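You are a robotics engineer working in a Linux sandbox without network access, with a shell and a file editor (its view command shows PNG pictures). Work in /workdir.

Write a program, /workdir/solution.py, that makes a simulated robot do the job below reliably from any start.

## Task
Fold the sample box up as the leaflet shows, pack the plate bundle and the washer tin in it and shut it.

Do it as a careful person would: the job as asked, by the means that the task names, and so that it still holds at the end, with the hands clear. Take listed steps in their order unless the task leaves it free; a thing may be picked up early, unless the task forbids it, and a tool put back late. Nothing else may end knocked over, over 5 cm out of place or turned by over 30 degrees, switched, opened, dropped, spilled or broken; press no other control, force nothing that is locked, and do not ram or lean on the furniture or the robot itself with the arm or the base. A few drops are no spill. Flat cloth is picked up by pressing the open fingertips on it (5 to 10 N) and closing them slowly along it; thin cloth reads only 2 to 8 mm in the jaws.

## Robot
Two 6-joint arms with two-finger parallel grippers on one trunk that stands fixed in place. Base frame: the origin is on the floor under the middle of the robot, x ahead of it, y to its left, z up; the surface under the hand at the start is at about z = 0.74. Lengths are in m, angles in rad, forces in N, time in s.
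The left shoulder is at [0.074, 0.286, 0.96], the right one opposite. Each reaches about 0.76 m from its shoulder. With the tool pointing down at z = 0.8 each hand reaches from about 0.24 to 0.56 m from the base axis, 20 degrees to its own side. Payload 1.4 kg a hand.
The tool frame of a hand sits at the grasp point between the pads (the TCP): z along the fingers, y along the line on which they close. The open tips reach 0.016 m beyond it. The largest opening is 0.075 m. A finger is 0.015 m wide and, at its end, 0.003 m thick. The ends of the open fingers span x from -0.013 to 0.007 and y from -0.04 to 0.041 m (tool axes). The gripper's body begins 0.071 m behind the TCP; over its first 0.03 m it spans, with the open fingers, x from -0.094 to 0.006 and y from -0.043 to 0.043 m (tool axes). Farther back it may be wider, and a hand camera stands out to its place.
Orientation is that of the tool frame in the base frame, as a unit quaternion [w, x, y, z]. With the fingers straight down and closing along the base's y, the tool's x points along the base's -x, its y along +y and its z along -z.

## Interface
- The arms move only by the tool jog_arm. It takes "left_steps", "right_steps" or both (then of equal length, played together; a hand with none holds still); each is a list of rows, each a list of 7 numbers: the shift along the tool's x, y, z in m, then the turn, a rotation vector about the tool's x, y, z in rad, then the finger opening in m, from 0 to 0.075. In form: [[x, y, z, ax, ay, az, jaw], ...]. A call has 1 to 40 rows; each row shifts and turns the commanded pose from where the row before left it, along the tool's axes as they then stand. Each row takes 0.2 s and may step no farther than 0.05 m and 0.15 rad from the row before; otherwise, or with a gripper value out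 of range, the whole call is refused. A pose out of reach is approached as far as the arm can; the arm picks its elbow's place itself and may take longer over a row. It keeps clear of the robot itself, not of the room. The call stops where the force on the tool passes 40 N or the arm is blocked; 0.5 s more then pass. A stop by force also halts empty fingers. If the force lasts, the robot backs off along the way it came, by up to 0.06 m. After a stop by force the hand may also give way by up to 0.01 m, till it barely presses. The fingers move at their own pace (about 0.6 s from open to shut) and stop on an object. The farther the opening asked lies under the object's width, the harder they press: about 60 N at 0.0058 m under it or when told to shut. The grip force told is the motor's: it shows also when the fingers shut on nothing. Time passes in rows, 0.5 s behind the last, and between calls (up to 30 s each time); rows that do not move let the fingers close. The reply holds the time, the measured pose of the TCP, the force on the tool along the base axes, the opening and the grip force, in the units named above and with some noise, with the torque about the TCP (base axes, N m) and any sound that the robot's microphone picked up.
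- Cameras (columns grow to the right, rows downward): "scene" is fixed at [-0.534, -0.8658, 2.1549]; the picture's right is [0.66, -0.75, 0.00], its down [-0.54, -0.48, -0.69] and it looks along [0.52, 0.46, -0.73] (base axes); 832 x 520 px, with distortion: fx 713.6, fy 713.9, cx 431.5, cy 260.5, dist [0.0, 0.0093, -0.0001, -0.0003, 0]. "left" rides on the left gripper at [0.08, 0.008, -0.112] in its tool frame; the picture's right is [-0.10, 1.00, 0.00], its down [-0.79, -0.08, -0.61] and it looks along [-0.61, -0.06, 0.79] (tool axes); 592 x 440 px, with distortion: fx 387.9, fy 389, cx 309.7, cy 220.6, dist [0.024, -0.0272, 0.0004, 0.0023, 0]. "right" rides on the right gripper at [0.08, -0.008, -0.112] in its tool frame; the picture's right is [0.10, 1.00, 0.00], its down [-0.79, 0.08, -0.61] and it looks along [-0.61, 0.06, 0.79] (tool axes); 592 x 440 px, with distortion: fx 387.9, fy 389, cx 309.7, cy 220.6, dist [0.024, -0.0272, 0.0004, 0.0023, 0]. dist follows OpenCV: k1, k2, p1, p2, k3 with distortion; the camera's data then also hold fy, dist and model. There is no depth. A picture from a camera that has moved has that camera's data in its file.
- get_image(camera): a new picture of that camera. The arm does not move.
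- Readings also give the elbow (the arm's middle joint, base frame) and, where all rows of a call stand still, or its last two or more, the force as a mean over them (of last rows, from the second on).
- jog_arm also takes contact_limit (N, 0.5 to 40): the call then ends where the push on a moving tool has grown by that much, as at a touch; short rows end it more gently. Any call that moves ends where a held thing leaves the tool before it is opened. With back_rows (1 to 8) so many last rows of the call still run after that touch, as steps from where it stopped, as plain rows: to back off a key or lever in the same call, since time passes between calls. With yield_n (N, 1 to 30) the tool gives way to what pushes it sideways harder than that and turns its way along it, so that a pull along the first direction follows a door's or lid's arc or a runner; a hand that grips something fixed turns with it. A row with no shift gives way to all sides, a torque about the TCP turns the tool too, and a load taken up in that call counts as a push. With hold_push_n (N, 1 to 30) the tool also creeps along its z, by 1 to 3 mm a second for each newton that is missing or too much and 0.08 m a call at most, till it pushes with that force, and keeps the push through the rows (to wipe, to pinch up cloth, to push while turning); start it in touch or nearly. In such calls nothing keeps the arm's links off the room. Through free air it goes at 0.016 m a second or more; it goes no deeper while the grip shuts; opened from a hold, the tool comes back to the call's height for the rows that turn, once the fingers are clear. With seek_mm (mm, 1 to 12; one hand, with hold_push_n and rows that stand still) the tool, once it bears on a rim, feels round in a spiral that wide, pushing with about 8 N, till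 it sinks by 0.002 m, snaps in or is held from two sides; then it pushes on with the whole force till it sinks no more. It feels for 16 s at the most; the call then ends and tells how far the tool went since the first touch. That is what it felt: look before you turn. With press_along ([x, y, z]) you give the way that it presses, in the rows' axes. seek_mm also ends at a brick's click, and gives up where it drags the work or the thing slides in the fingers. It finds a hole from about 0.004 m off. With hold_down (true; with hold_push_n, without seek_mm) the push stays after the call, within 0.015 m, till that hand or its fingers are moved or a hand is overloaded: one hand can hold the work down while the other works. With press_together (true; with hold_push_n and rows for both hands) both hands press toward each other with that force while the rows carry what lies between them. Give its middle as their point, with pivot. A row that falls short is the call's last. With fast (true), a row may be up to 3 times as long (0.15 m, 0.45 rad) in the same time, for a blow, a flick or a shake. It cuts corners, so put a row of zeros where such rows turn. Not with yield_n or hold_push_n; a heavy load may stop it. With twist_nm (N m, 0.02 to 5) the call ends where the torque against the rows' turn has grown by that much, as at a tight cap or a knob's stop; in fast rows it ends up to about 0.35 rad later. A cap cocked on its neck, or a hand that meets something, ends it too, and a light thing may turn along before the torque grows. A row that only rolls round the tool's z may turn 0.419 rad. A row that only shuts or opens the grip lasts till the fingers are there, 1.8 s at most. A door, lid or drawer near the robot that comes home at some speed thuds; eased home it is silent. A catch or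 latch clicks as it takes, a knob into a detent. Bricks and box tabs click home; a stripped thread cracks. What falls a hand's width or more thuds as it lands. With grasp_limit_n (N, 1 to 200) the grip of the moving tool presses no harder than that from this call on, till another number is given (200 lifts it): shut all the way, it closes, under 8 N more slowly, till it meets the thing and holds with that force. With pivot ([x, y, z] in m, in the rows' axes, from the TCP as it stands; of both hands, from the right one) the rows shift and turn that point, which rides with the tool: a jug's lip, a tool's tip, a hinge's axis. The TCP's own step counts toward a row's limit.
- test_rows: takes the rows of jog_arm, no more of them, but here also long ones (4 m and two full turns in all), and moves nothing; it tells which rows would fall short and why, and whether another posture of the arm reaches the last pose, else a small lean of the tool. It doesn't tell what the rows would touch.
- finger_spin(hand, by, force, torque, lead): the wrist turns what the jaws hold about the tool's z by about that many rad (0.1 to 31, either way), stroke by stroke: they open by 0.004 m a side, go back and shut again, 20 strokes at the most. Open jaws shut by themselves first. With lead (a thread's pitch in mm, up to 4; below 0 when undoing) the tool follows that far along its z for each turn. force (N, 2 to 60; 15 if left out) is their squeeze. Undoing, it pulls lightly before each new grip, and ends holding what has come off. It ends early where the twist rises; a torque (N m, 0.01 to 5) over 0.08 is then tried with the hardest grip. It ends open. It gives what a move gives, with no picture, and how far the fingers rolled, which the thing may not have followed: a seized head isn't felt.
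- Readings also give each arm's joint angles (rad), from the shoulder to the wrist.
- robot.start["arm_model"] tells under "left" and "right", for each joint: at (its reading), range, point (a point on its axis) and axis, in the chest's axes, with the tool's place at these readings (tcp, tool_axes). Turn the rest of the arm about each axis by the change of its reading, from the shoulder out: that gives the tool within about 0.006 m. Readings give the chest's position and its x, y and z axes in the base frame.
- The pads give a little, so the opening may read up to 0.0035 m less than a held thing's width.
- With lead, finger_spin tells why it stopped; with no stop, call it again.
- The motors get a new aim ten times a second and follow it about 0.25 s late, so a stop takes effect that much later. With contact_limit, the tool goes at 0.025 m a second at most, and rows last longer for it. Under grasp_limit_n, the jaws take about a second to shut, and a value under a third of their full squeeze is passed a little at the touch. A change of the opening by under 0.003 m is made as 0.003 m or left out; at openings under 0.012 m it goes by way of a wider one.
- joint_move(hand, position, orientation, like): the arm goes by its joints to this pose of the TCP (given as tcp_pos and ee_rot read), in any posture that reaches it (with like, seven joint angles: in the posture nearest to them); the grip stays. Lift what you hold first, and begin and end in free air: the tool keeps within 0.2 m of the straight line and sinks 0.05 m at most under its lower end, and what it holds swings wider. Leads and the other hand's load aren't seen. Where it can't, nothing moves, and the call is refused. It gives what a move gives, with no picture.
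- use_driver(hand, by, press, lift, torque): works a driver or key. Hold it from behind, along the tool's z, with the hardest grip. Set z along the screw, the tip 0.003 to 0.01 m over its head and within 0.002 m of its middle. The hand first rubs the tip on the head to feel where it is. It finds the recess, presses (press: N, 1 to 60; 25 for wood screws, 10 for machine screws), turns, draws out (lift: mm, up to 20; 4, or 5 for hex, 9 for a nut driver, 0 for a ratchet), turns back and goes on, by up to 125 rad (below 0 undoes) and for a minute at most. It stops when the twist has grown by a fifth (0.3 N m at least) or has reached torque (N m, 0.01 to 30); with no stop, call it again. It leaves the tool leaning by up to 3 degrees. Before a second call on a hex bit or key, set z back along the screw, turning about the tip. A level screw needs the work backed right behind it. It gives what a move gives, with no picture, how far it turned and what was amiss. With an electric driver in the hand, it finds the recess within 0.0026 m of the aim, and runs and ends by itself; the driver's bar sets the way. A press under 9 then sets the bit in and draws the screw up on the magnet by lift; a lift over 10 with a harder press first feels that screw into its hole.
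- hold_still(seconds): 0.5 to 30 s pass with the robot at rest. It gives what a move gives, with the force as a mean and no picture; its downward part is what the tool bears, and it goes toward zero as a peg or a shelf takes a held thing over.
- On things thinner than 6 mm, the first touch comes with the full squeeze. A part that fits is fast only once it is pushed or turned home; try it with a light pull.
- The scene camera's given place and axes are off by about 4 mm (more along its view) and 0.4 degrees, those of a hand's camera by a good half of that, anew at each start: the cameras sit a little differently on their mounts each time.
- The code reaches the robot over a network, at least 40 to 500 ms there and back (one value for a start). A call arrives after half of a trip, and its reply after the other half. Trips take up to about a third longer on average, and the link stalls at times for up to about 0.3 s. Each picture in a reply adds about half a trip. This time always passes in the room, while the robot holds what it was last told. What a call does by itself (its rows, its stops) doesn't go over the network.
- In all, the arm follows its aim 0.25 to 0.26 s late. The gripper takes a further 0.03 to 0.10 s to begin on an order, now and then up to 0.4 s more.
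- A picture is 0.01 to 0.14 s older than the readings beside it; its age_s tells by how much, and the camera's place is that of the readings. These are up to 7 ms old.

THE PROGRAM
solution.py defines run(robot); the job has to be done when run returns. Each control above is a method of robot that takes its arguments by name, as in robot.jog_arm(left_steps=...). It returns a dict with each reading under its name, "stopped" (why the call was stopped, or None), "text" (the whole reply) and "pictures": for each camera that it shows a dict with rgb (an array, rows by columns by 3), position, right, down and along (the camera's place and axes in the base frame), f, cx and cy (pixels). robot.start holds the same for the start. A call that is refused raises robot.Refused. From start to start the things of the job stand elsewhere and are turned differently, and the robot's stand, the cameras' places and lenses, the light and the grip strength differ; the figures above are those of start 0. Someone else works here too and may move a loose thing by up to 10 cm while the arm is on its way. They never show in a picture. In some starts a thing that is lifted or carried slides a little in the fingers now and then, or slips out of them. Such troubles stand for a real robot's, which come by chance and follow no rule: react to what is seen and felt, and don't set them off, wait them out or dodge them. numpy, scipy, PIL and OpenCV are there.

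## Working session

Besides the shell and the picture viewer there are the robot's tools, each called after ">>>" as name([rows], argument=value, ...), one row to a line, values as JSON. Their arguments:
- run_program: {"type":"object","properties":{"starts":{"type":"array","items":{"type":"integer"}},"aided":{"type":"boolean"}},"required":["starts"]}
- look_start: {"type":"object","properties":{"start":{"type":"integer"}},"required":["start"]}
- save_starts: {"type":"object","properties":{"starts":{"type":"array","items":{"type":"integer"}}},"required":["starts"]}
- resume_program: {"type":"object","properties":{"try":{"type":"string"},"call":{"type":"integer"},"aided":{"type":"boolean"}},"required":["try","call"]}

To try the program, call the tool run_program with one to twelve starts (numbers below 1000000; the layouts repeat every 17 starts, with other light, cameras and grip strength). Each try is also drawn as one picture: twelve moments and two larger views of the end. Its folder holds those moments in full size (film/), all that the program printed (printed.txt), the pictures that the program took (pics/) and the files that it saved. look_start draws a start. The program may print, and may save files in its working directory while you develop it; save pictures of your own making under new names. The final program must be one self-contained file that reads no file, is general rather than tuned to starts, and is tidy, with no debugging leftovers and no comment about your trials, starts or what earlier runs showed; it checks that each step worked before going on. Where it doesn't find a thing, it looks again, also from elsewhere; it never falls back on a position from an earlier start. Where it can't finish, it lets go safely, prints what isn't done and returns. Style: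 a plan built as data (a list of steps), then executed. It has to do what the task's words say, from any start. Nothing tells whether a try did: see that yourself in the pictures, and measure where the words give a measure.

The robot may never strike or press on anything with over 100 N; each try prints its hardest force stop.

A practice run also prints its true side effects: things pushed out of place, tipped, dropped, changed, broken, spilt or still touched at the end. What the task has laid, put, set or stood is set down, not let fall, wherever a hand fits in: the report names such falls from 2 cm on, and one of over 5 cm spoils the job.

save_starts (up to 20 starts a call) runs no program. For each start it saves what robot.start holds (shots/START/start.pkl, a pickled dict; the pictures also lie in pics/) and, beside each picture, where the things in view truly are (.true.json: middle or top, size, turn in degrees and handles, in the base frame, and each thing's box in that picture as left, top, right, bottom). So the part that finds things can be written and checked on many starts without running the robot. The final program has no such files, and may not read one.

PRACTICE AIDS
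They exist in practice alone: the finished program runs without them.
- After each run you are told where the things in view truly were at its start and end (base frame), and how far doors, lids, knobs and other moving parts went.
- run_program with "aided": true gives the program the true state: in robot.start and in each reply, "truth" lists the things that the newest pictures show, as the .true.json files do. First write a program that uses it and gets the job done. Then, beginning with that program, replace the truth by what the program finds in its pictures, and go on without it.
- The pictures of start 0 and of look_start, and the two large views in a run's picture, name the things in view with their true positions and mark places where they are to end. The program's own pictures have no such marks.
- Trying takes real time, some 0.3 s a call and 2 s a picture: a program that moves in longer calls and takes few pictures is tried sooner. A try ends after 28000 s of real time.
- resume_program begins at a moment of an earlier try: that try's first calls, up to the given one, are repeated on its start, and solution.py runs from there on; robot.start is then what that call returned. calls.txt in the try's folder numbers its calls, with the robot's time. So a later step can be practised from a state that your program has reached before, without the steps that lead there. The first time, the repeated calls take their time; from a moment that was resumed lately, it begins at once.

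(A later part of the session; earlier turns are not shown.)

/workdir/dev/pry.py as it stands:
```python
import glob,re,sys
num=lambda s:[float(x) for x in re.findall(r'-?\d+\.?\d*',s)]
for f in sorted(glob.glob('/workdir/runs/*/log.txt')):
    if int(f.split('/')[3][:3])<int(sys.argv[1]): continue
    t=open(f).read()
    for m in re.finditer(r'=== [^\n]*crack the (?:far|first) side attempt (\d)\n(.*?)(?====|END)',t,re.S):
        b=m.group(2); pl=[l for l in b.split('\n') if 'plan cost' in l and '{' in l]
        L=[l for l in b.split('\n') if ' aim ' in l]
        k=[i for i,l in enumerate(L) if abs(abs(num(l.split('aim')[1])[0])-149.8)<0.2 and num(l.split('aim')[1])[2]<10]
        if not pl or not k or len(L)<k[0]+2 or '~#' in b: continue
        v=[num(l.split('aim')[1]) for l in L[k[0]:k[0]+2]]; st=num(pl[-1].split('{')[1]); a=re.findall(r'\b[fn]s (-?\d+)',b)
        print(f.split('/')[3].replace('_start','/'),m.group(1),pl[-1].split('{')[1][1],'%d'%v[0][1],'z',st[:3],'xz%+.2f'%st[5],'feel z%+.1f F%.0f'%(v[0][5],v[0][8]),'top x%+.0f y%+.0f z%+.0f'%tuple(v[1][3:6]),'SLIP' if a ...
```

```bash
cd /workdir; wc -l src/*; python3 dev/pry.py 100 | tail -90
```

```text
   156 src/01_kin.py
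    57 src/02_body.py
   116 src/03_card.py
   129 src/04_belief.py
   317 src/05_sight.py
   159 src/06_rig.py
   271 src/07_plan.py
   245 src/08_eyes.py
   345 src/09_strokes.py
   541 src/10_job.py
  2336 total
108/18 1 r 0 z [0.0, -0.64, -0.76] xz-0.64 feel z+3.3 F7 top x-4 y+5 z-1  0
108/18 1 r -30 z [0.0, -0.64, -0.76] xz-0.64 feel z+2.3 F12 top x-4 y+7 z-1  0
108/18 1 r 0 z [0.0, -0.56, -0.83] xz-0.56 feel z+2.6 F12 top x-3 y+5 z-2  1
108/18 1 r -30 z [0.0, -0.56, -0.83] xz-0.56 feel z+2.5 F6 top x-4 y+6 z-0  2
108/18 1 r 0 z [0.06, -0.56, -0.83] xz-0.56 feel z+2.6 F6 top x-4 y+3 z-1  2
109/32 1 r 0 z [0.0, 0.3, -0.96] xz+0.30 feel z+0.3 F6 top x-3 y-0 z+1  0
109/32 1 r -30 z [0.0, 0.3, -0.96] xz+0.30 feel z+0.8 F8 top x-2 y-1 z+1  0
109/32 1 r 0 z [0.03, 0.29, -0.96] xz+0.30 feel z+0.3 F7 top x-4 y-0 z+2  0
110/18 1 r 0 z [0.0, -0.64, -0.76] xz-0.64 feel z+2.9 F6 top x-3 y+6 z-2  0
110/18 1 r 0 z [0.0, -0.64, -0.76] xz-0.64 feel z+3.3 F8 top x-3 y+5 z-2  0
110/18 1 r 0 z [0.0, -0.64, -0.76] xz-0.64 feel z+2.6 F8 top x-3 y+4 z-2  1
110/18 1 r 0 z [0.0, -0.64, -0.76] xz-0.64 feel z+2.4 F6 top x-5 y+3 z+0  2
110/18 1 r 0 z [0.0, -0.64, -0.76] xz-0.64 feel z+2.8 F8 top x-5 y+3 z+0  3
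111/37 0 l -30 z [0.0, -0.64, -0.76] xz-0.64 feel z+2.7 F10 top x-3 y+4 z-6  15
111/40 0 r 0 z [-0.05, -0.48, -0.88] xz-0.48 feel z+2.0 F8 top x-44 y+6 z-17 SLIP 0
111/40 1 r -30 z [0.0, -0.64, -0.76] xz-0.64 feel z+3.2 F9 top x-2 y+6 z-11  16
111/42 0 r 0 z [-0.05, -0.48, -0.88] xz-0.48 feel z+3.5 F9 top x-44 y+6 z-15 SLIP 0
111/42 1 r 0 z [-0.06, -0.56, -0.83] xz-0.56 feel z+3.4 F11 top x-43 y+9 z-18 SLIP 0
111/42 2 r 0 z [0.06, -0.64, -0.76] xz-0.64 feel z+3.4 F10 top x-33 y+14 z-21 SLIP 9
111/45 0 l 0 z [0.0, 0.64, -0.76] xz-0.64 feel z+1.7 F7 top x+4 y+3 z+1  17
111/55 0 l 0 z [-0.06, 0.64, -0.76] xz-0.64 feel z+0.6 F6 top x+1 y+1 z-1  17
111/61 0 l 0 z [0.0, 0.3, -0.96] xz+0.30 feel z+0.1 F6 top x+2 y-1 z+2  18
111/66 1 l -30 z [-0.06, -0.64, -0.76] xz-0.64 feel z+2.8 F7 top x+31 y+3 z-22 SLIP 22
111/83 0 l -30 z [-0.06, -0.64, -0.76] xz-0.64 feel z+2.6 F8 top x-1 y+0 z-2  35
120/100 0 l -30 z [-0.06, -0.64, -0.76] xz-0.64 feel z+2.9 F8 top x-1 y+1 z-1  36
120/101 0 r -30 z [0.0, -0.64, -0.76] xz-0.64 feel z+3.3 F7 top x-6 y+5 z-5  15
120/102 0 r -30 z [0.0, -0.64, -0.76] xz-0.64 feel z+2.2 F6 top x-31 y+11 z-13 SLIP 8
120/102 1 r 0 z [0.0, -0.64, -0.76] xz-0.64 feel z+2.3 F7 top x-4 y+4 z-7  17
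120/103 0 r 0 z [0.0, -0.64, -0.76] xz-0.64 feel z+3.4 F11 top x-1 y+3 z-7  16
120/104 0 l 0 z [0.0, 0.3, -0.96] xz+0.30 feel z+0.8 F7 top x+3 y+2 z+1  17
120/105 0 l 0 z [0.0, -0.56, -0.83] xz-0.56 feel z+2.6 F10 top x-2 y+5 z-5  15
120/106 0 l 0 z [-0.06, 0.64, -0.76] xz-0.64 feel z+0.6 F7 top x+1 y-1 z-0  18
120/107 0 l 0 z [-0.06, 0.64, -0.76] xz-0.64 feel z+1.5 F7 top x+2 y+0 z-1  18
120/108 0 r -30 z [0.0, -0.64, -0.76] xz-0.64 feel z+4.3 F7 top x-3 y+6 z-7  8
120/108 1 r -30 z [0.0, -0.64, -0.76] xz-0.64 feel z+4.4 F8 top x-4 y+6 z-10  16
120/109 0 r 0 z [0.0, -0.64, -0.76] xz-0.64 feel z+2.9 F8 top x-32 y+7 z-12 SLIP 8
120/109 1 r 0 z [0.06, -0.64, -0.76] xz-0.64 feel z+2.3 F10 top x-2 y+2 z-8  17
126/221 0 r 0 z [0.0, -0.56, -0.83] xz-0.56 feel z+0.8 F6 top x-3 y+6 z-4  15
126/222 0 r 0 z [0.0, -0.64, -0.76] xz-0.64 feel z+3.8 F9 top x-33 y+5 z-9 SLIP 9
126/222 1 r 0 z [0.0, -0.64, -0.76] xz-0.64 feel z+4.1 F8 top x-4 y+2 z-10  17
146/300 0 l 0 z [-0.06, 0.64, -0.76] xz-0.64 feel z+1.5 F7 top x+2 y+1 z-0  17
146/301 0 r -30 z [0.0, -0.64, -0.76] xz-0.64 feel z-2.5 F6 top x-43 y+9 z-19 SLIP 0
146/301 1 r 0 z [0.0, -0.64, -0.76] xz-0.64 feel z-2.4 F4 top x-42 y+9 z-20 SLIP 0
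146/301 2 r 0 z [0.0, -0.64, -0.76] xz-0.64 feel z-2.1 F4 top x-41 y+10 z-24 SLIP 0
146/301 2 r 0 z [0.0, -0.64, -0.76] xz-0.64 feel z-2.8 F4 top x-41 y+9 z-24 SLIP 0
146/301 2 r 0 z [0.0, -0.64, -0.76] xz-0.64 feel z-2.2 F6 top x-41 y+11 z-25 SLIP 0
146/301 2 r 0 z [0.0, -0.64, -0.76] xz-0.64 feel z-2.9 F4 top x-41 y+9 z-25 SLIP 0
146/301 2 r 0 z [0.0, -0.64, -0.76] xz-0.64 feel z-3.0 F4 top x-40 y+11 z-26 SLIP 0
146/301 2 r 0 z [0.0, -0.64, -0.76] xz-0.64 feel z-2.4 F7 top x-41 y+10 z-28 SLIP 0
146/302 0 l -30 z [-0.04, 0.39, -0.92] xz+0.39 feel z-0.8 F7 top x-0 y+2 z+1  17
146/303 0 l 0 z [0.0, 0.3, -0.96] xz+0.30 feel z-0.5 F8 top x-1 y-0 z-2  17
146/304 0 l -30 z [0.0, -0.64, -0.76] xz-0.64 feel z+3.1 F8 top x+0 y-2 z-4  17
146/305 0 r -30 z [0.0, -0.64, -0.76] xz-0.64 feel z+3.7 F8 top x-4 y+3 z-5  16
146/306 0 r 0 z [0.0, -0.56, -0.83] xz-0.56 feel z+1.3 F9 top x-2 y+4 z-5  15
146/307 0 r 0 z [0.0, -0.64, -0.76] xz-0.64 feel z+3.2 F10 top x-2 y+4 z-6  15
146/308 0 l 0 z [0.0, 0.64, -0.76] xz-0.64 feel z+0.7 F6 top x-0 y+0 z-2  17
146/309 0 l -30 z [0.0, -0.56, -0.83] xz-0.56 feel z+2.3 F9 top x-4 y+4 z-5  15
146/310 0 l 0 z [-0.06, 0.64, -0.76] xz-0.64 feel z+1.3 F6 top x+2 y+1 z-0  17
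146/311 0 l 0 z [-0.06, 0.64, -0.76] xz-0.64 feel z+0.9 F6 top x+1 y+1 z-1  17
```

```bash
cd /workdir; cat src/09_strokes.py
```

```text
# ---------------------------------------------------------------- strokes
# A crease holds about 0.2 N m and springs back to six tenths of how far it was bent, so each is overfolded and held.
# No finger gets under a flat panel, so each is first cracked: held down while the rest of the blank is tipped up.

LEANS = np.arange(-0.7, 0.75, 0.1)
SLOW = 0.0025
HEEL = np.array([-0.094, 0, -0.071])
WALL = 0.0096


def on_panel(shape, name, along, out, depth=0.0):
    """A point of a panel, given from its crease's middle: along +x or +y, outward, and toward the inner face."""
    panel = PANELS[name]
    return apply(panel_poses(shape)[name], panel.hinge + along * np.abs(crease_axis(name)) + out * panel.out + depth * Z)


def panel_ways(shape, name):
    """The way toward a panel's far edge, and the way it moves when folded on."""
    R = panel_poses(shape)[name][:3, :3]
    return R @ PANELS[name].out, R @ Z


def stances(closing, leans=LEANS, swivels=(0,), cants=(0,)):
    """Tool orientations that close along a level way: leaning in the fingers' plane, swivelled about the
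    upright and canted sideways, each either way round, with how far they are from upright."""
    way, lean, swivel, cant = grid((1, -1), leans, swivels, cants).T[..., None]
    found = rot(swivel * Z) @ frame(-Z + 0 * way, np.cross(Z, closing) * way) @ rot(lean * Y) @ rot(cant * X)
    return found, (0.5 * lean ** 2 + 2 * cant ** 2 + 8 * swivel ** 2 * (np.ptp(swivels) < 1))[:, 0]


def edge_stances(out):
    found, costs = stances(out, swivels=(-0.1, 0, 0.1))
    return found, costs + 30 * np.maximum(0, found[:, 2, 0] - 0.35)


def any_stances():
    return stances(X, swivels=np.arange(0, 3.1, 0.26))


def above(key, height):
    return key._replace(point=key.point + height * Z, force=NONE, step=0.02, then=0)


def landing(key, height=0.07):
    """Keys that set the fingers down gently at a key."""
    return [above(key, height), above(key, 0.01), key._replace(force=NONE, step=SLOW, then=0), key]


def holding(point, panel, shape, force=22, jaw=0.05):
    """Presses a panel on the table with the open fingers, while the box takes this shape."""
    keys = landing(Key(np.r_[point[:2], CARD], jaw, -force * Z))
    return Stroke(keys[:-1] + [keys[-1]._replace(shape=shape)], *any_stances(), (panel,), [keys[2], keys[0]])


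def pinching(shape, wall, along, force):
    """Pinches a wall, sets it upright and presses the box down by it."""
    upright, thick, wide = {**shape, wall: 90}, *((WALL, 0.04) if wall == 'front wall' else (CARD, 0.06))
    key = Key(on_panel(upright, wall, along, width(wall) - 0.022, (thick - CARD) / 2), wide)
    shut = key._replace(jaw=thick - 0.002, shape=upright)
    keys = [above(key, 0.065), key, key._replace(jaw=0.03), key._replace(jaw=0.018), shut, shut, shut._replace(force=-force * Z)]
    return Stroke(keys, *stances(PANELS[wall].out), FRONT if wall == 'front wall' else (wall,), [shut, key._replace(jaw=0.04), above(key._replace(jaw=0.04), 0.065)])


def prying(shape, name, edge, along, end):
    """Cracks a crease of the flat blank: tips the blank up by a finger pressed against the opposite edge. The finger
    is first pressed on the table and then eased, so that it slides against the edge without leaving the table.
    Its lowest corner has to lead, or it rides over the edge."""
    axis, out, length = crease_axis(edge), PANELS[edge].out, width(edge)

    def bent(angle):
        return {**shape, name: angle, edge: 0, 'held': name}

    def key(angle, reach, force, step, then=0):
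        point = on_panel(bent(angle), edge, along, reach, -CARD / 2)
        return Key(point, 0.045, force, out, (0.6 * np.radians(angle) - 0.15) * axis, bent(angle), step, then)

    def lifting(share, lift, step, then=0):
        outward, onward = panel_ways(bent(share * end), edge)
        return key(share * end, length, -6 * outward + lift * onward, step, then)

    keys = landing(key(0, length + 0.008, -5 * Z, 0.02, FEEL)) + [key(0, length + 0.008, -9 * Z, 0.02)]
    keys += [key(0, length, -down * Z - 6 * out, 0.003) for down in (9, 8, 7, 6, 5, 4, 3, 2, 1)]
    keys += [lifting(0.08, 0.5, 0.003), lifting(0.35, 2, 0.007), lifting(0.7, 2, 0.007), lifting(1, 2, 0.007, 7),
             lifting(0.7, 0.6, 0.012), lifting(0.4, 0, 0.012), key(0.35 * end, length + 0.015, NONE, 0.012)]
    found, costs = edge_stances(out)
    trailing = np.maximum(0, -found[:, 2, 0] * (found[:, :, 0] @ out))
    return (Stroke(keys + [above(keys[-1], 0.05)], found, costs + 400 * trailing, (edge, 'base')),
            holding(on_panel(bent(0), name, along, 0.021), name, bent(end), jaw=0.03))


def hoisting(shape, name, handle, along, spot, end):
    """Cracks a crease: tips the box up by a side that stands."""
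    def bent(angle):
        return {**shape, name: angle, 'held': name}

    def grip(angle, depth=0.024):
        return on_panel(bent(angle), handle, along, width(handle) - depth)

    def key(share, jaw, pull=0.0, depth=0.024, step=0.008, then=0):
        angle = share * end
        way = (grip(angle + 1) - grip(angle)) / np.radians(1)
        turn = panel_poses(bent(angle))[handle][:3, :3] @ rot(-np.pi / 2 * crease_axis(handle))
        return Key(grip(angle, depth), jaw, pull * (0.25 * way / (way @ way) + 0.4 * Z), NONE, rotvec(turn), bent(angle), step, then)

    keys = [key(0, 0.04, depth=-0.04, step=0.02), key(0, 0.04, step=0.02), key(0, 0.001), key(0, 0.001),
            key(0.35, 0.001, 1), key(0.7, 0.001, 1), key(1, 0.001, 0.7, then=7), key(0.65, 0.001, 0.3), key(0.3, 0.001),
            key(0.3, 0.04), key(0.3, 0.04), key(0.3, 0.04, depth=-0.04, step=0.02)]
    found, costs = stances(PANELS[handle].out)
    return (Stroke(keys, found, costs + max(38 - end, 0) / 2 + max(42 - end, 0) / 8, (handle,)),
            holding(on_panel(bent(0), name, *spot), name, bent(end), 20, 0.03))


def sweep_keys(bent, name, along, angles, lever, lean, jaws, finger):
    """A finger catches a cracked panel's edge and leads it through these angles. The edge of a narrow wing would jam
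    if it had to slide along the finger early on."""
    axis, out, keys = crease_axis(name), PANELS[name].out, []
    caught = np.clip(lever * np.sin(np.radians(angles[0])) - 0.002, 0.006, 0.018)
    depths, first_torque = (([1.1, 1.7], [caught, 0.02]), 0.19) if 'wing' in name else (([0.4, 1], [0.008, 0.0135]), 0.125)
    for angle in angles:
        outward, onward = panel_ways(bent(angle), name)
        rise = np.arctan2(outward[2], outward @ out) % (2 * np.pi)
        tilt = np.interp(rise, [1.6, 2.2], [lean, 0])
        way = -outward if rise + tilt > np.pi / 2 else rot(-tilt * axis) @ -Z
        point = on_panel(bent(angle), name, along, width(name), -CARD / 2) + np.interp(rise, *depths) * way
        push = np.interp(rise, [0.55, 1.1], [max(0.2 / lever, 3.6), 0])
        torque = np.interp(angle, [0, 160], [first_torque, 0.267]) * np.interp(angle / angles[0], [1, 1.7], [0.3, 1])
        key = Key(np.maximum(point, [-1, -1, 0]), np.interp(angle, *jaws), torque / lever * onward - push * outward, finger * out, -tilt * axis, bent(angle), 0.007)
        if not keys and angle < 40:
            keys = landing(key._replace(point=point * [1, 1, 0] + 0.012 * out, force=-2 * Z, step=0.02, then=FEEL))
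            key = key._replace(point=point * [1, 1, 0] + 0.001 * Z, force=-push * out, step=0.005)
        elif not keys:
            beside = key._replace(point=point + 0.012 * out)
            keys = [above(beside, 0.06), above(beside, 0)]
        keys.append(key)
    return keys


def sweeping(shape, name, along, end, press):
    """Folds a cracked panel over, presses on it and lets it come back. A wing is first bent a little further, to get a
    better hold under it."""
    def sweep(start, end, count):
        return sweep_keys(lambda angle: {**shape, name: angle}, name, along, np.r_[start, np.linspace(start + 10, end, count)],
                          width(name), 0.2, ([70, 125], [0.045, 0.02]), 1)

    keys = sweep(max(shape[name], 5), end, 11)
    if 'wing' in name and shape[name] < 16:
        first, again = sweep(max(shape[name], 5), 54, 4), sweep(20, end, 11)
        keys = first + [first[-3]._replace(force=NONE), again[1]._replace(step=0.007), again[2]] + again[4:]
    last = keys[-1]._replace(then=8)
    back = [key._replace(force=NONE) for key in keys[-1:-4:-1]]
    keys += [last._replace(force=-press * (Z + 0.25 * PANELS[name].out)) if press else last] + back + [above(back[-1], 0.06)]
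    return Stroke(keys, *edge_stances(PANELS[name].out), (name, PANELS[name].parent))


def tucking(shape, ear, span, locked, end=150):
    """Turns an ear of a standing side inward with the narrow edge of the shut fingers, low down; over this span of
    its angles the hand turns with it. If the finger ends trail the hand, a side that is not locked bends over instead."""
    side = PANELS[ear].parent
    upward, along = np.sign(crease_axis(ear) @ PANELS[side].out), -0.017 * PANELS[side].out[0]

    def key(angle, force=0.0, depth=-0.0055, then=0):
        bent = {**shape, ear: angle}
        point = np.minimum(on_panel(bent, ear, along, 0.043, depth), [1, 1, 0.016])
        turn = np.radians(np.clip(angle, *span) - 90) * upward * Z
        return Key(point, 0.0, force * panel_ways(bent, ear)[1] * [1, 1, 0], NONE, turn, bent, 0.01, then)

    start = min(shape[ear], 90)
    first, last = key(start, depth=-0.028), key(0.58 * end, depth=-0.014)
    keys = [above(first, 0.06), first] + [key(angle, 3 if angle < 45 else 1.2) for angle in np.linspace(start + 10, end, 9)[:-1]]
    keys += [key(end, 1.2, then=2), last, above(last, 0.06)]
    found, costs = stances(X, np.arange(-2, 3) * 0.15, np.arange(-2, 3) * 0.2, (-0.15, 0, 0.15, 0.3, -0.3))
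    fingers = (rot(first.tilt) @ found)[:, :, 2]
    trailing = [fingers @ PANELS[side].out, fingers @ PANELS[ear].out]
    costs = costs + sum(3 * np.maximum(0, 0.003 * span[0] + trail) for trail in trailing) + 1 - np.ptp(span) / 102
    if not locked:
        costs += 80 * np.maximum(0, trailing[0] - 0.27 + 0.0044 * span[0]) + 120 * np.maximum(0, trailing[1] - 0.065)
    ahead = found[:, :, 0] @ PANELS[ear].out < 0
    return Stroke(keys, found[ahead], costs[ahead], (ear, side))


ROLL_PAUSE = -7


def rolled_far(shape):
    return shape['wall top'] + shape['inner wall'] > 55


def rolling(shape, way):
    """Lifts the front wall by the inner wall's edge and rolls that over and down, till both lie between the fingers.
    The finger bears near the creases and pulls outward, so that the narrow wall top takes its share of the bend.
    A wall that has been rolled far and has sprung back is lifted by its corner, which the finger then climbs over."""
    def bent(angle):
        half = max(angle - 90, bend) / 2
        return {**shape, 'front wall': angle - 2 * half, 'wall top': half, 'inner wall': half}

    def key(point, jaw, force, state, tilt=NONE):
        return Key(np.r_[0.042 * way, point], jaw, np.array(force, float), Y, tilt, state, 0.007)

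    def over(angle, out, push, pull):
        outward, onward = panel_ways(bent(angle), 'inner wall')
        return key(on_panel(bent(angle), 'inner wall', 0, out, -CARD / 2)[1:], 0.055, push * onward + pull * outward, bent(angle))

    def lifting(name, lever, beyond):
        angles = np.r_[max(start, 6), np.linspace(start + 10, 90 + bend, 6)] - beyond
        return sweep_keys(lambda angle: bent(angle + beyond), name, 0.042 * way, angles, lever, 0.45, ([25, 80], [0, 0.055]), -1)

    start, bend = sum(shape[name] for name in FRONT), shape['wall top'] + shape['inner wall']
    bend *= bend > 15
    if rolled_far(shape):
        keys = [low._replace(point=low.point - np.clip(low.point[2], 0, 0.007) * Z) for low in lifting('front wall', 0.08, bend)]
        keys.append(keys[-1]._replace(force=5 * Y, then=8))
        keys += [key(point, 0.075, force, bent(90 + bend), 0.3 * X) for *point, force in (
            (-0.085, 0.075, (0, 2, 2)), (-0.093, 0.071, NONE), (-0.088, 0.062, (0, 3, -4)), (-0.052, 0.056, (0, 3, -5)))]
    else:
        keys = lifting('inner wall', 0.117, 0) + [over(95 + bend, 0.025, 1.5, -1)]
        keys += [over(*bearing) for bearing in ((115, 0.026, 4.2, 1.5), (137, 0.028, 4.5, 2.2), (160, 0.031, 4.8, 2.2)) if bearing[0] > 100 + bend]
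    last = keys[-1]._replace(force=1.5 * Y - 4.8 * Z)
    keys += [last] + [key((y, min(z, last.point[2])), jaw, force, bent(angle), last.tilt * ramp(angle, 230, 180)) for angle, y, z, jaw, force in (
        (180, -0.044, 0.058, 0.052, (0, 1.5, -5.5)), (200, -0.045, 0.044, 0.047, (0, 0, -6)), (230, -0.05, 0.03, 0.04, (0, -2, -6)),
        (240, -0.055, 0.023, 0.034, (0, -1, -3)), (245, -0.061, 0.018, 0.03, NONE))]
    free = key((-0.063, 0.02), 0.03, NONE, bent(270))
    found, costs = stances(Y, (-0.35, 0.35), (-0.08, 0, 0.08))
    used = (found[:, 2, 0] > 0) & (found[:, 0, 0] * way > 0)
    return Stroke(keys + [free, above(free, 0.07)], found[used], costs[used], FRONT + ('near front ear', 'far front ear'))


def latching(shape):
    """Presses the inner wall's two tabs home."""
    keys = []
    for x in (0.035, -0.035):
        key = Key(np.array([x, -0.0775, 0.059]), 0.0, -25 * Z, shape=shape)
        keys += [above(key, 0.035), key._replace(force=-3 * Z, step=0.005), key._replace(then=0.5), key._replace(force=NONE), above(key, 0.035)]
    return Stroke(keys, *stances(Y), FRONT)


def tipped(shape, angle, draw=0.0):
    """The shape with the tray tipped over its back edge, and drawn toward its front."""
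    return {**shape, 'held': 'base', 'back wall': max(shape['back wall'], angle), 'moved': pose(p=-draw * Y) @ bending('back wall', -angle)}


def tilting(shape, along, start, top, draw):
    """Turns the tray over its back edge by a side, up to an angle and down onto its base. Once the lid lies on the
    table, that folds the back wall. To spare the wrist, the box is drawn toward its front for that."""
    def key(angle, drawn=0.0, jaw=0.001, depth=0.027, step=0.006):
        bent = tipped(shape, angle, drawn)
        return Key(on_panel(bent, 'near side', along, width('near side') - depth), jaw, NONE, NONE, np.radians(top / 2 - angle) * X, bent, step)

    def pressing(angle, onward):
        return key(angle, draw)._replace(force=np.interp(angle, [0, 45, 90], [1, 2, 5]) * (onward * Y - Z))

    keys = [key(start, 0, 0.04, -0.04, 0.02), key(start, 0, 0.04, step=0.02), key(start), key(start), key(start, draw)]
    if top > start:
        keys += [pressing(angle, 0.3) for angle in np.linspace(start, top, 6)[1:-1]] + [pressing(top, 0.3)._replace(then=6)]
    keys += [pressing(angle, 0) for angle in np.linspace(top, 0, 5)[1:]] + [key(0), key(0, 0, 0.04), key(0, 0, 0.04), key(0, 0, 0.04, -0.04, 0.02)]
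    return Stroke(keys, *stances(X, LEANS / 1.4), ('near side',))


def rocking(shape, spot, laid):
    """Presses the raised lid onto the table, which rocks the box over its back edge; it then takes the shape laid."""
    hold = holding(np.array(spot), 'lid', laid, jaw=0.035)
    arc = [Key(apply(panel_poses(bent)['lid'], np.r_[spot, CARD + 0.006]), 0.035, shape=bent, step=0.005)
           for bent in (tipped(shape, share * shape['back wall']) for share in (0, 0.35, 0.7))]
    arc.insert(0, above(arc[0], 0.05)._replace(shape=shape))
    return hold._replace(keys=arc + [key._replace(shape=laid) for key in hold.keys[2:]], leave=hold.leave[:1] + arc[::-1])


def lid_at(shape, angle):
    """The shape with the lid turned this far from the table: the back wall goes first."""
    lid = max(shape['lid'], angle - 90)
    return {**shape, 'back wall': angle - lid, 'lid': lid}


def lid_key(shape, angle, push=None):
    """The shut fingers lead the lid near its front edge."""
    bent = lid_at(shape, angle)
    outward, onward = panel_ways(bent, 'lid')
    tilt = np.interp(angle, [90, 130], [0.3, 0])
    way = -outward if np.radians(angle) + tilt > np.pi / 2 else rot(-tilt * X) @ -Z
    point = on_panel(bent, 'lid', 0.025, width('lid') + CARD / 2, -CARD / 2) + np.interp(angle, [120, 150], [0.022, 0.035]) * way
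    push = np.interp(angle, [80, 100, 150], [0.8, 1.6, 1.2]) if push is None else push
    return Key(point + 0.003 * Y * (angle < 150), 0.0, push * onward - np.interp(angle, [30, 70], [1.5, 0]) * outward, NONE, -tilt * X, bent, 0.012)


def shutting(shape):
    """One hand leads the lid down while the other pushes the flap in behind the front wall."""
    def flap_key(angle, flap, push, away=0.0):
        bent = {**lid_at(shape, angle), 'flap': flap}
        return Key(on_panel(bent, 'flap', -0.02, 0.031, -0.0035 - away), 0.0, push * panel_ways(bent, 'flap')[1], NONE, NONE, bent, 0.008)

    loose = max(shape['flap'], 58)
    steps = [(135, loose, 0, 0.045), (150, loose, 0, 0.025), (150, loose, 0, 0.003), (152, 85, 2), (154, 106, 4), (159, 106, 4), (164, 106, 4), (167, 106, 4)]
    start = min(shape['back wall'] + shape['lid'], 122)
    lid = [lid_key(shape, angle) for angle in np.linspace(start, 124, 2 + int((124 - start) / 11))]
    behind = lid[0]._replace(point=lid[0].point + 0.02 * Y)
    lid, flap = [above(behind, 0.08), above(behind, 0)] + lid, [flap_key(*step) for step in steps]
    flap = [flap[0]._replace(shape=key.shape, step=0.02) for key in lid] + flap
    lid += [lid_key(shape, step[0]) for step in steps] + [lid_key(shape, *step) for step in ((169, 2), (175, 2.5), (180, 3), (180, 5), (180, 0))]
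    lid.append(above(lid[-1], 0.06))
    away = [flap[-1]._replace(point=flap[-1].point + shift, force=NONE) for shift in ([0, -0.02, 0.012], [0, -0.04, 0.03])]
    flap += [away[min(i, 1)]._replace(shape={**key.shape, 'flap': 90}) for i, key in enumerate(lid[len(flap):])]
    slopes, swings, rolls = grid((0.7, 0.8, 0.9), np.arange(-2, 3) * 0.25, np.arange(12) * np.pi / 6).T[..., None]
    pokes = frame(np.sin(slopes) * (rot(swings * Z) @ Y) - np.cos(slopes) * Z, Z) @ rot(rolls * Z)
    return (Stroke([key._replace(shape=other.shape) for key, other in zip(lid, flap)], *stances(Y, swivels=(-0.2, 0, 0.2)), ('lid', 'flap')),
            Stroke(flap, pokes, ((slopes - 0.8) ** 2 + 0.5 * swings ** 2)[:, 0], ('base',)))


def drag_keys(start, end, force):
    """Fingers that press down at one key take what is under them along to another, by their friction."""
    way = unit(end.point - start.point)
    start, end = start._replace(force=-force * Z), end._replace(point=end.point + 0.003 * way, force=-force * Z, step=0.008)
    pull = force * (0.55 * way - Z)
    return landing(start) + [start._replace(force=pull), end._replace(force=pull), end, above(end, 0.004), above(end, 0.07)]


def dragging(shape, move, spot):
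    """Slides the box by a flat panel; move is its new pose in its own frame."""
    start = Key(np.r_[spot, CARD], 0.05)
    end = start._replace(point=apply(move, start.point), tilt=rotvec(move[:3, :3]), shape={**shape, 'moved': move})
    return Stroke(drag_keys(start, end, 9), *any_stances(), ('base', 'lid'))


def nudging(name, start, goal):
    """Slides an item by its top."""
    return Stroke(drag_keys(*(Key(np.r_[place[:2], 0.016], 0.0) for place in (start, goal)), 6), *any_stances(), (name,))


def towing(shape, move):
    """Slides the tray by its front wall."""
    grip = pinching(shape, 'front wall', 0, 0)
    moved = [key._replace(point=apply(move, key.point), tilt=rotvec(move[:3, :3]), shape={**shape, 'moved': move}, step=0.008) for key in grip.leave]
    pull = moved[0]._replace(force=1.3 * unit(moved[0].point - grip.keys[-1].point))
    return grip._replace(keys=grip.keys + [pull] + moved, leave=())


def carrying(name, start, goal, turn, height):
    """Picks an item up at one place (x, y, yaw) and sets it down, turned by so much, at another."""
    item = ITEMS[name]
    pick = Key(np.r_[start[:2], 0.003], 0.075, NONE, NONE, -turn * Z, None, 0.006)
    put = Key(np.r_[goal[:2], height + 0.0035], 0.0, item.weight * Z, NONE, NONE, None, 0.004)
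    loose = put._replace(jaw=item.across + 0.012, force=NONE)
    keys = [above(pick, 0.08), above(pick, 0.02), pick, above(pick, 0.08)._replace(jaw=0.0, force=put.force, step=0.012),
            above(put, 0.11)._replace(force=put.force), above(put, 0.012)._replace(force=put.force, step=0.012), put, loose, above(loose, 0.1)]
    return Stroke(keys, *stances(rot(goal[2] * Z) @ Y), (name,))
```

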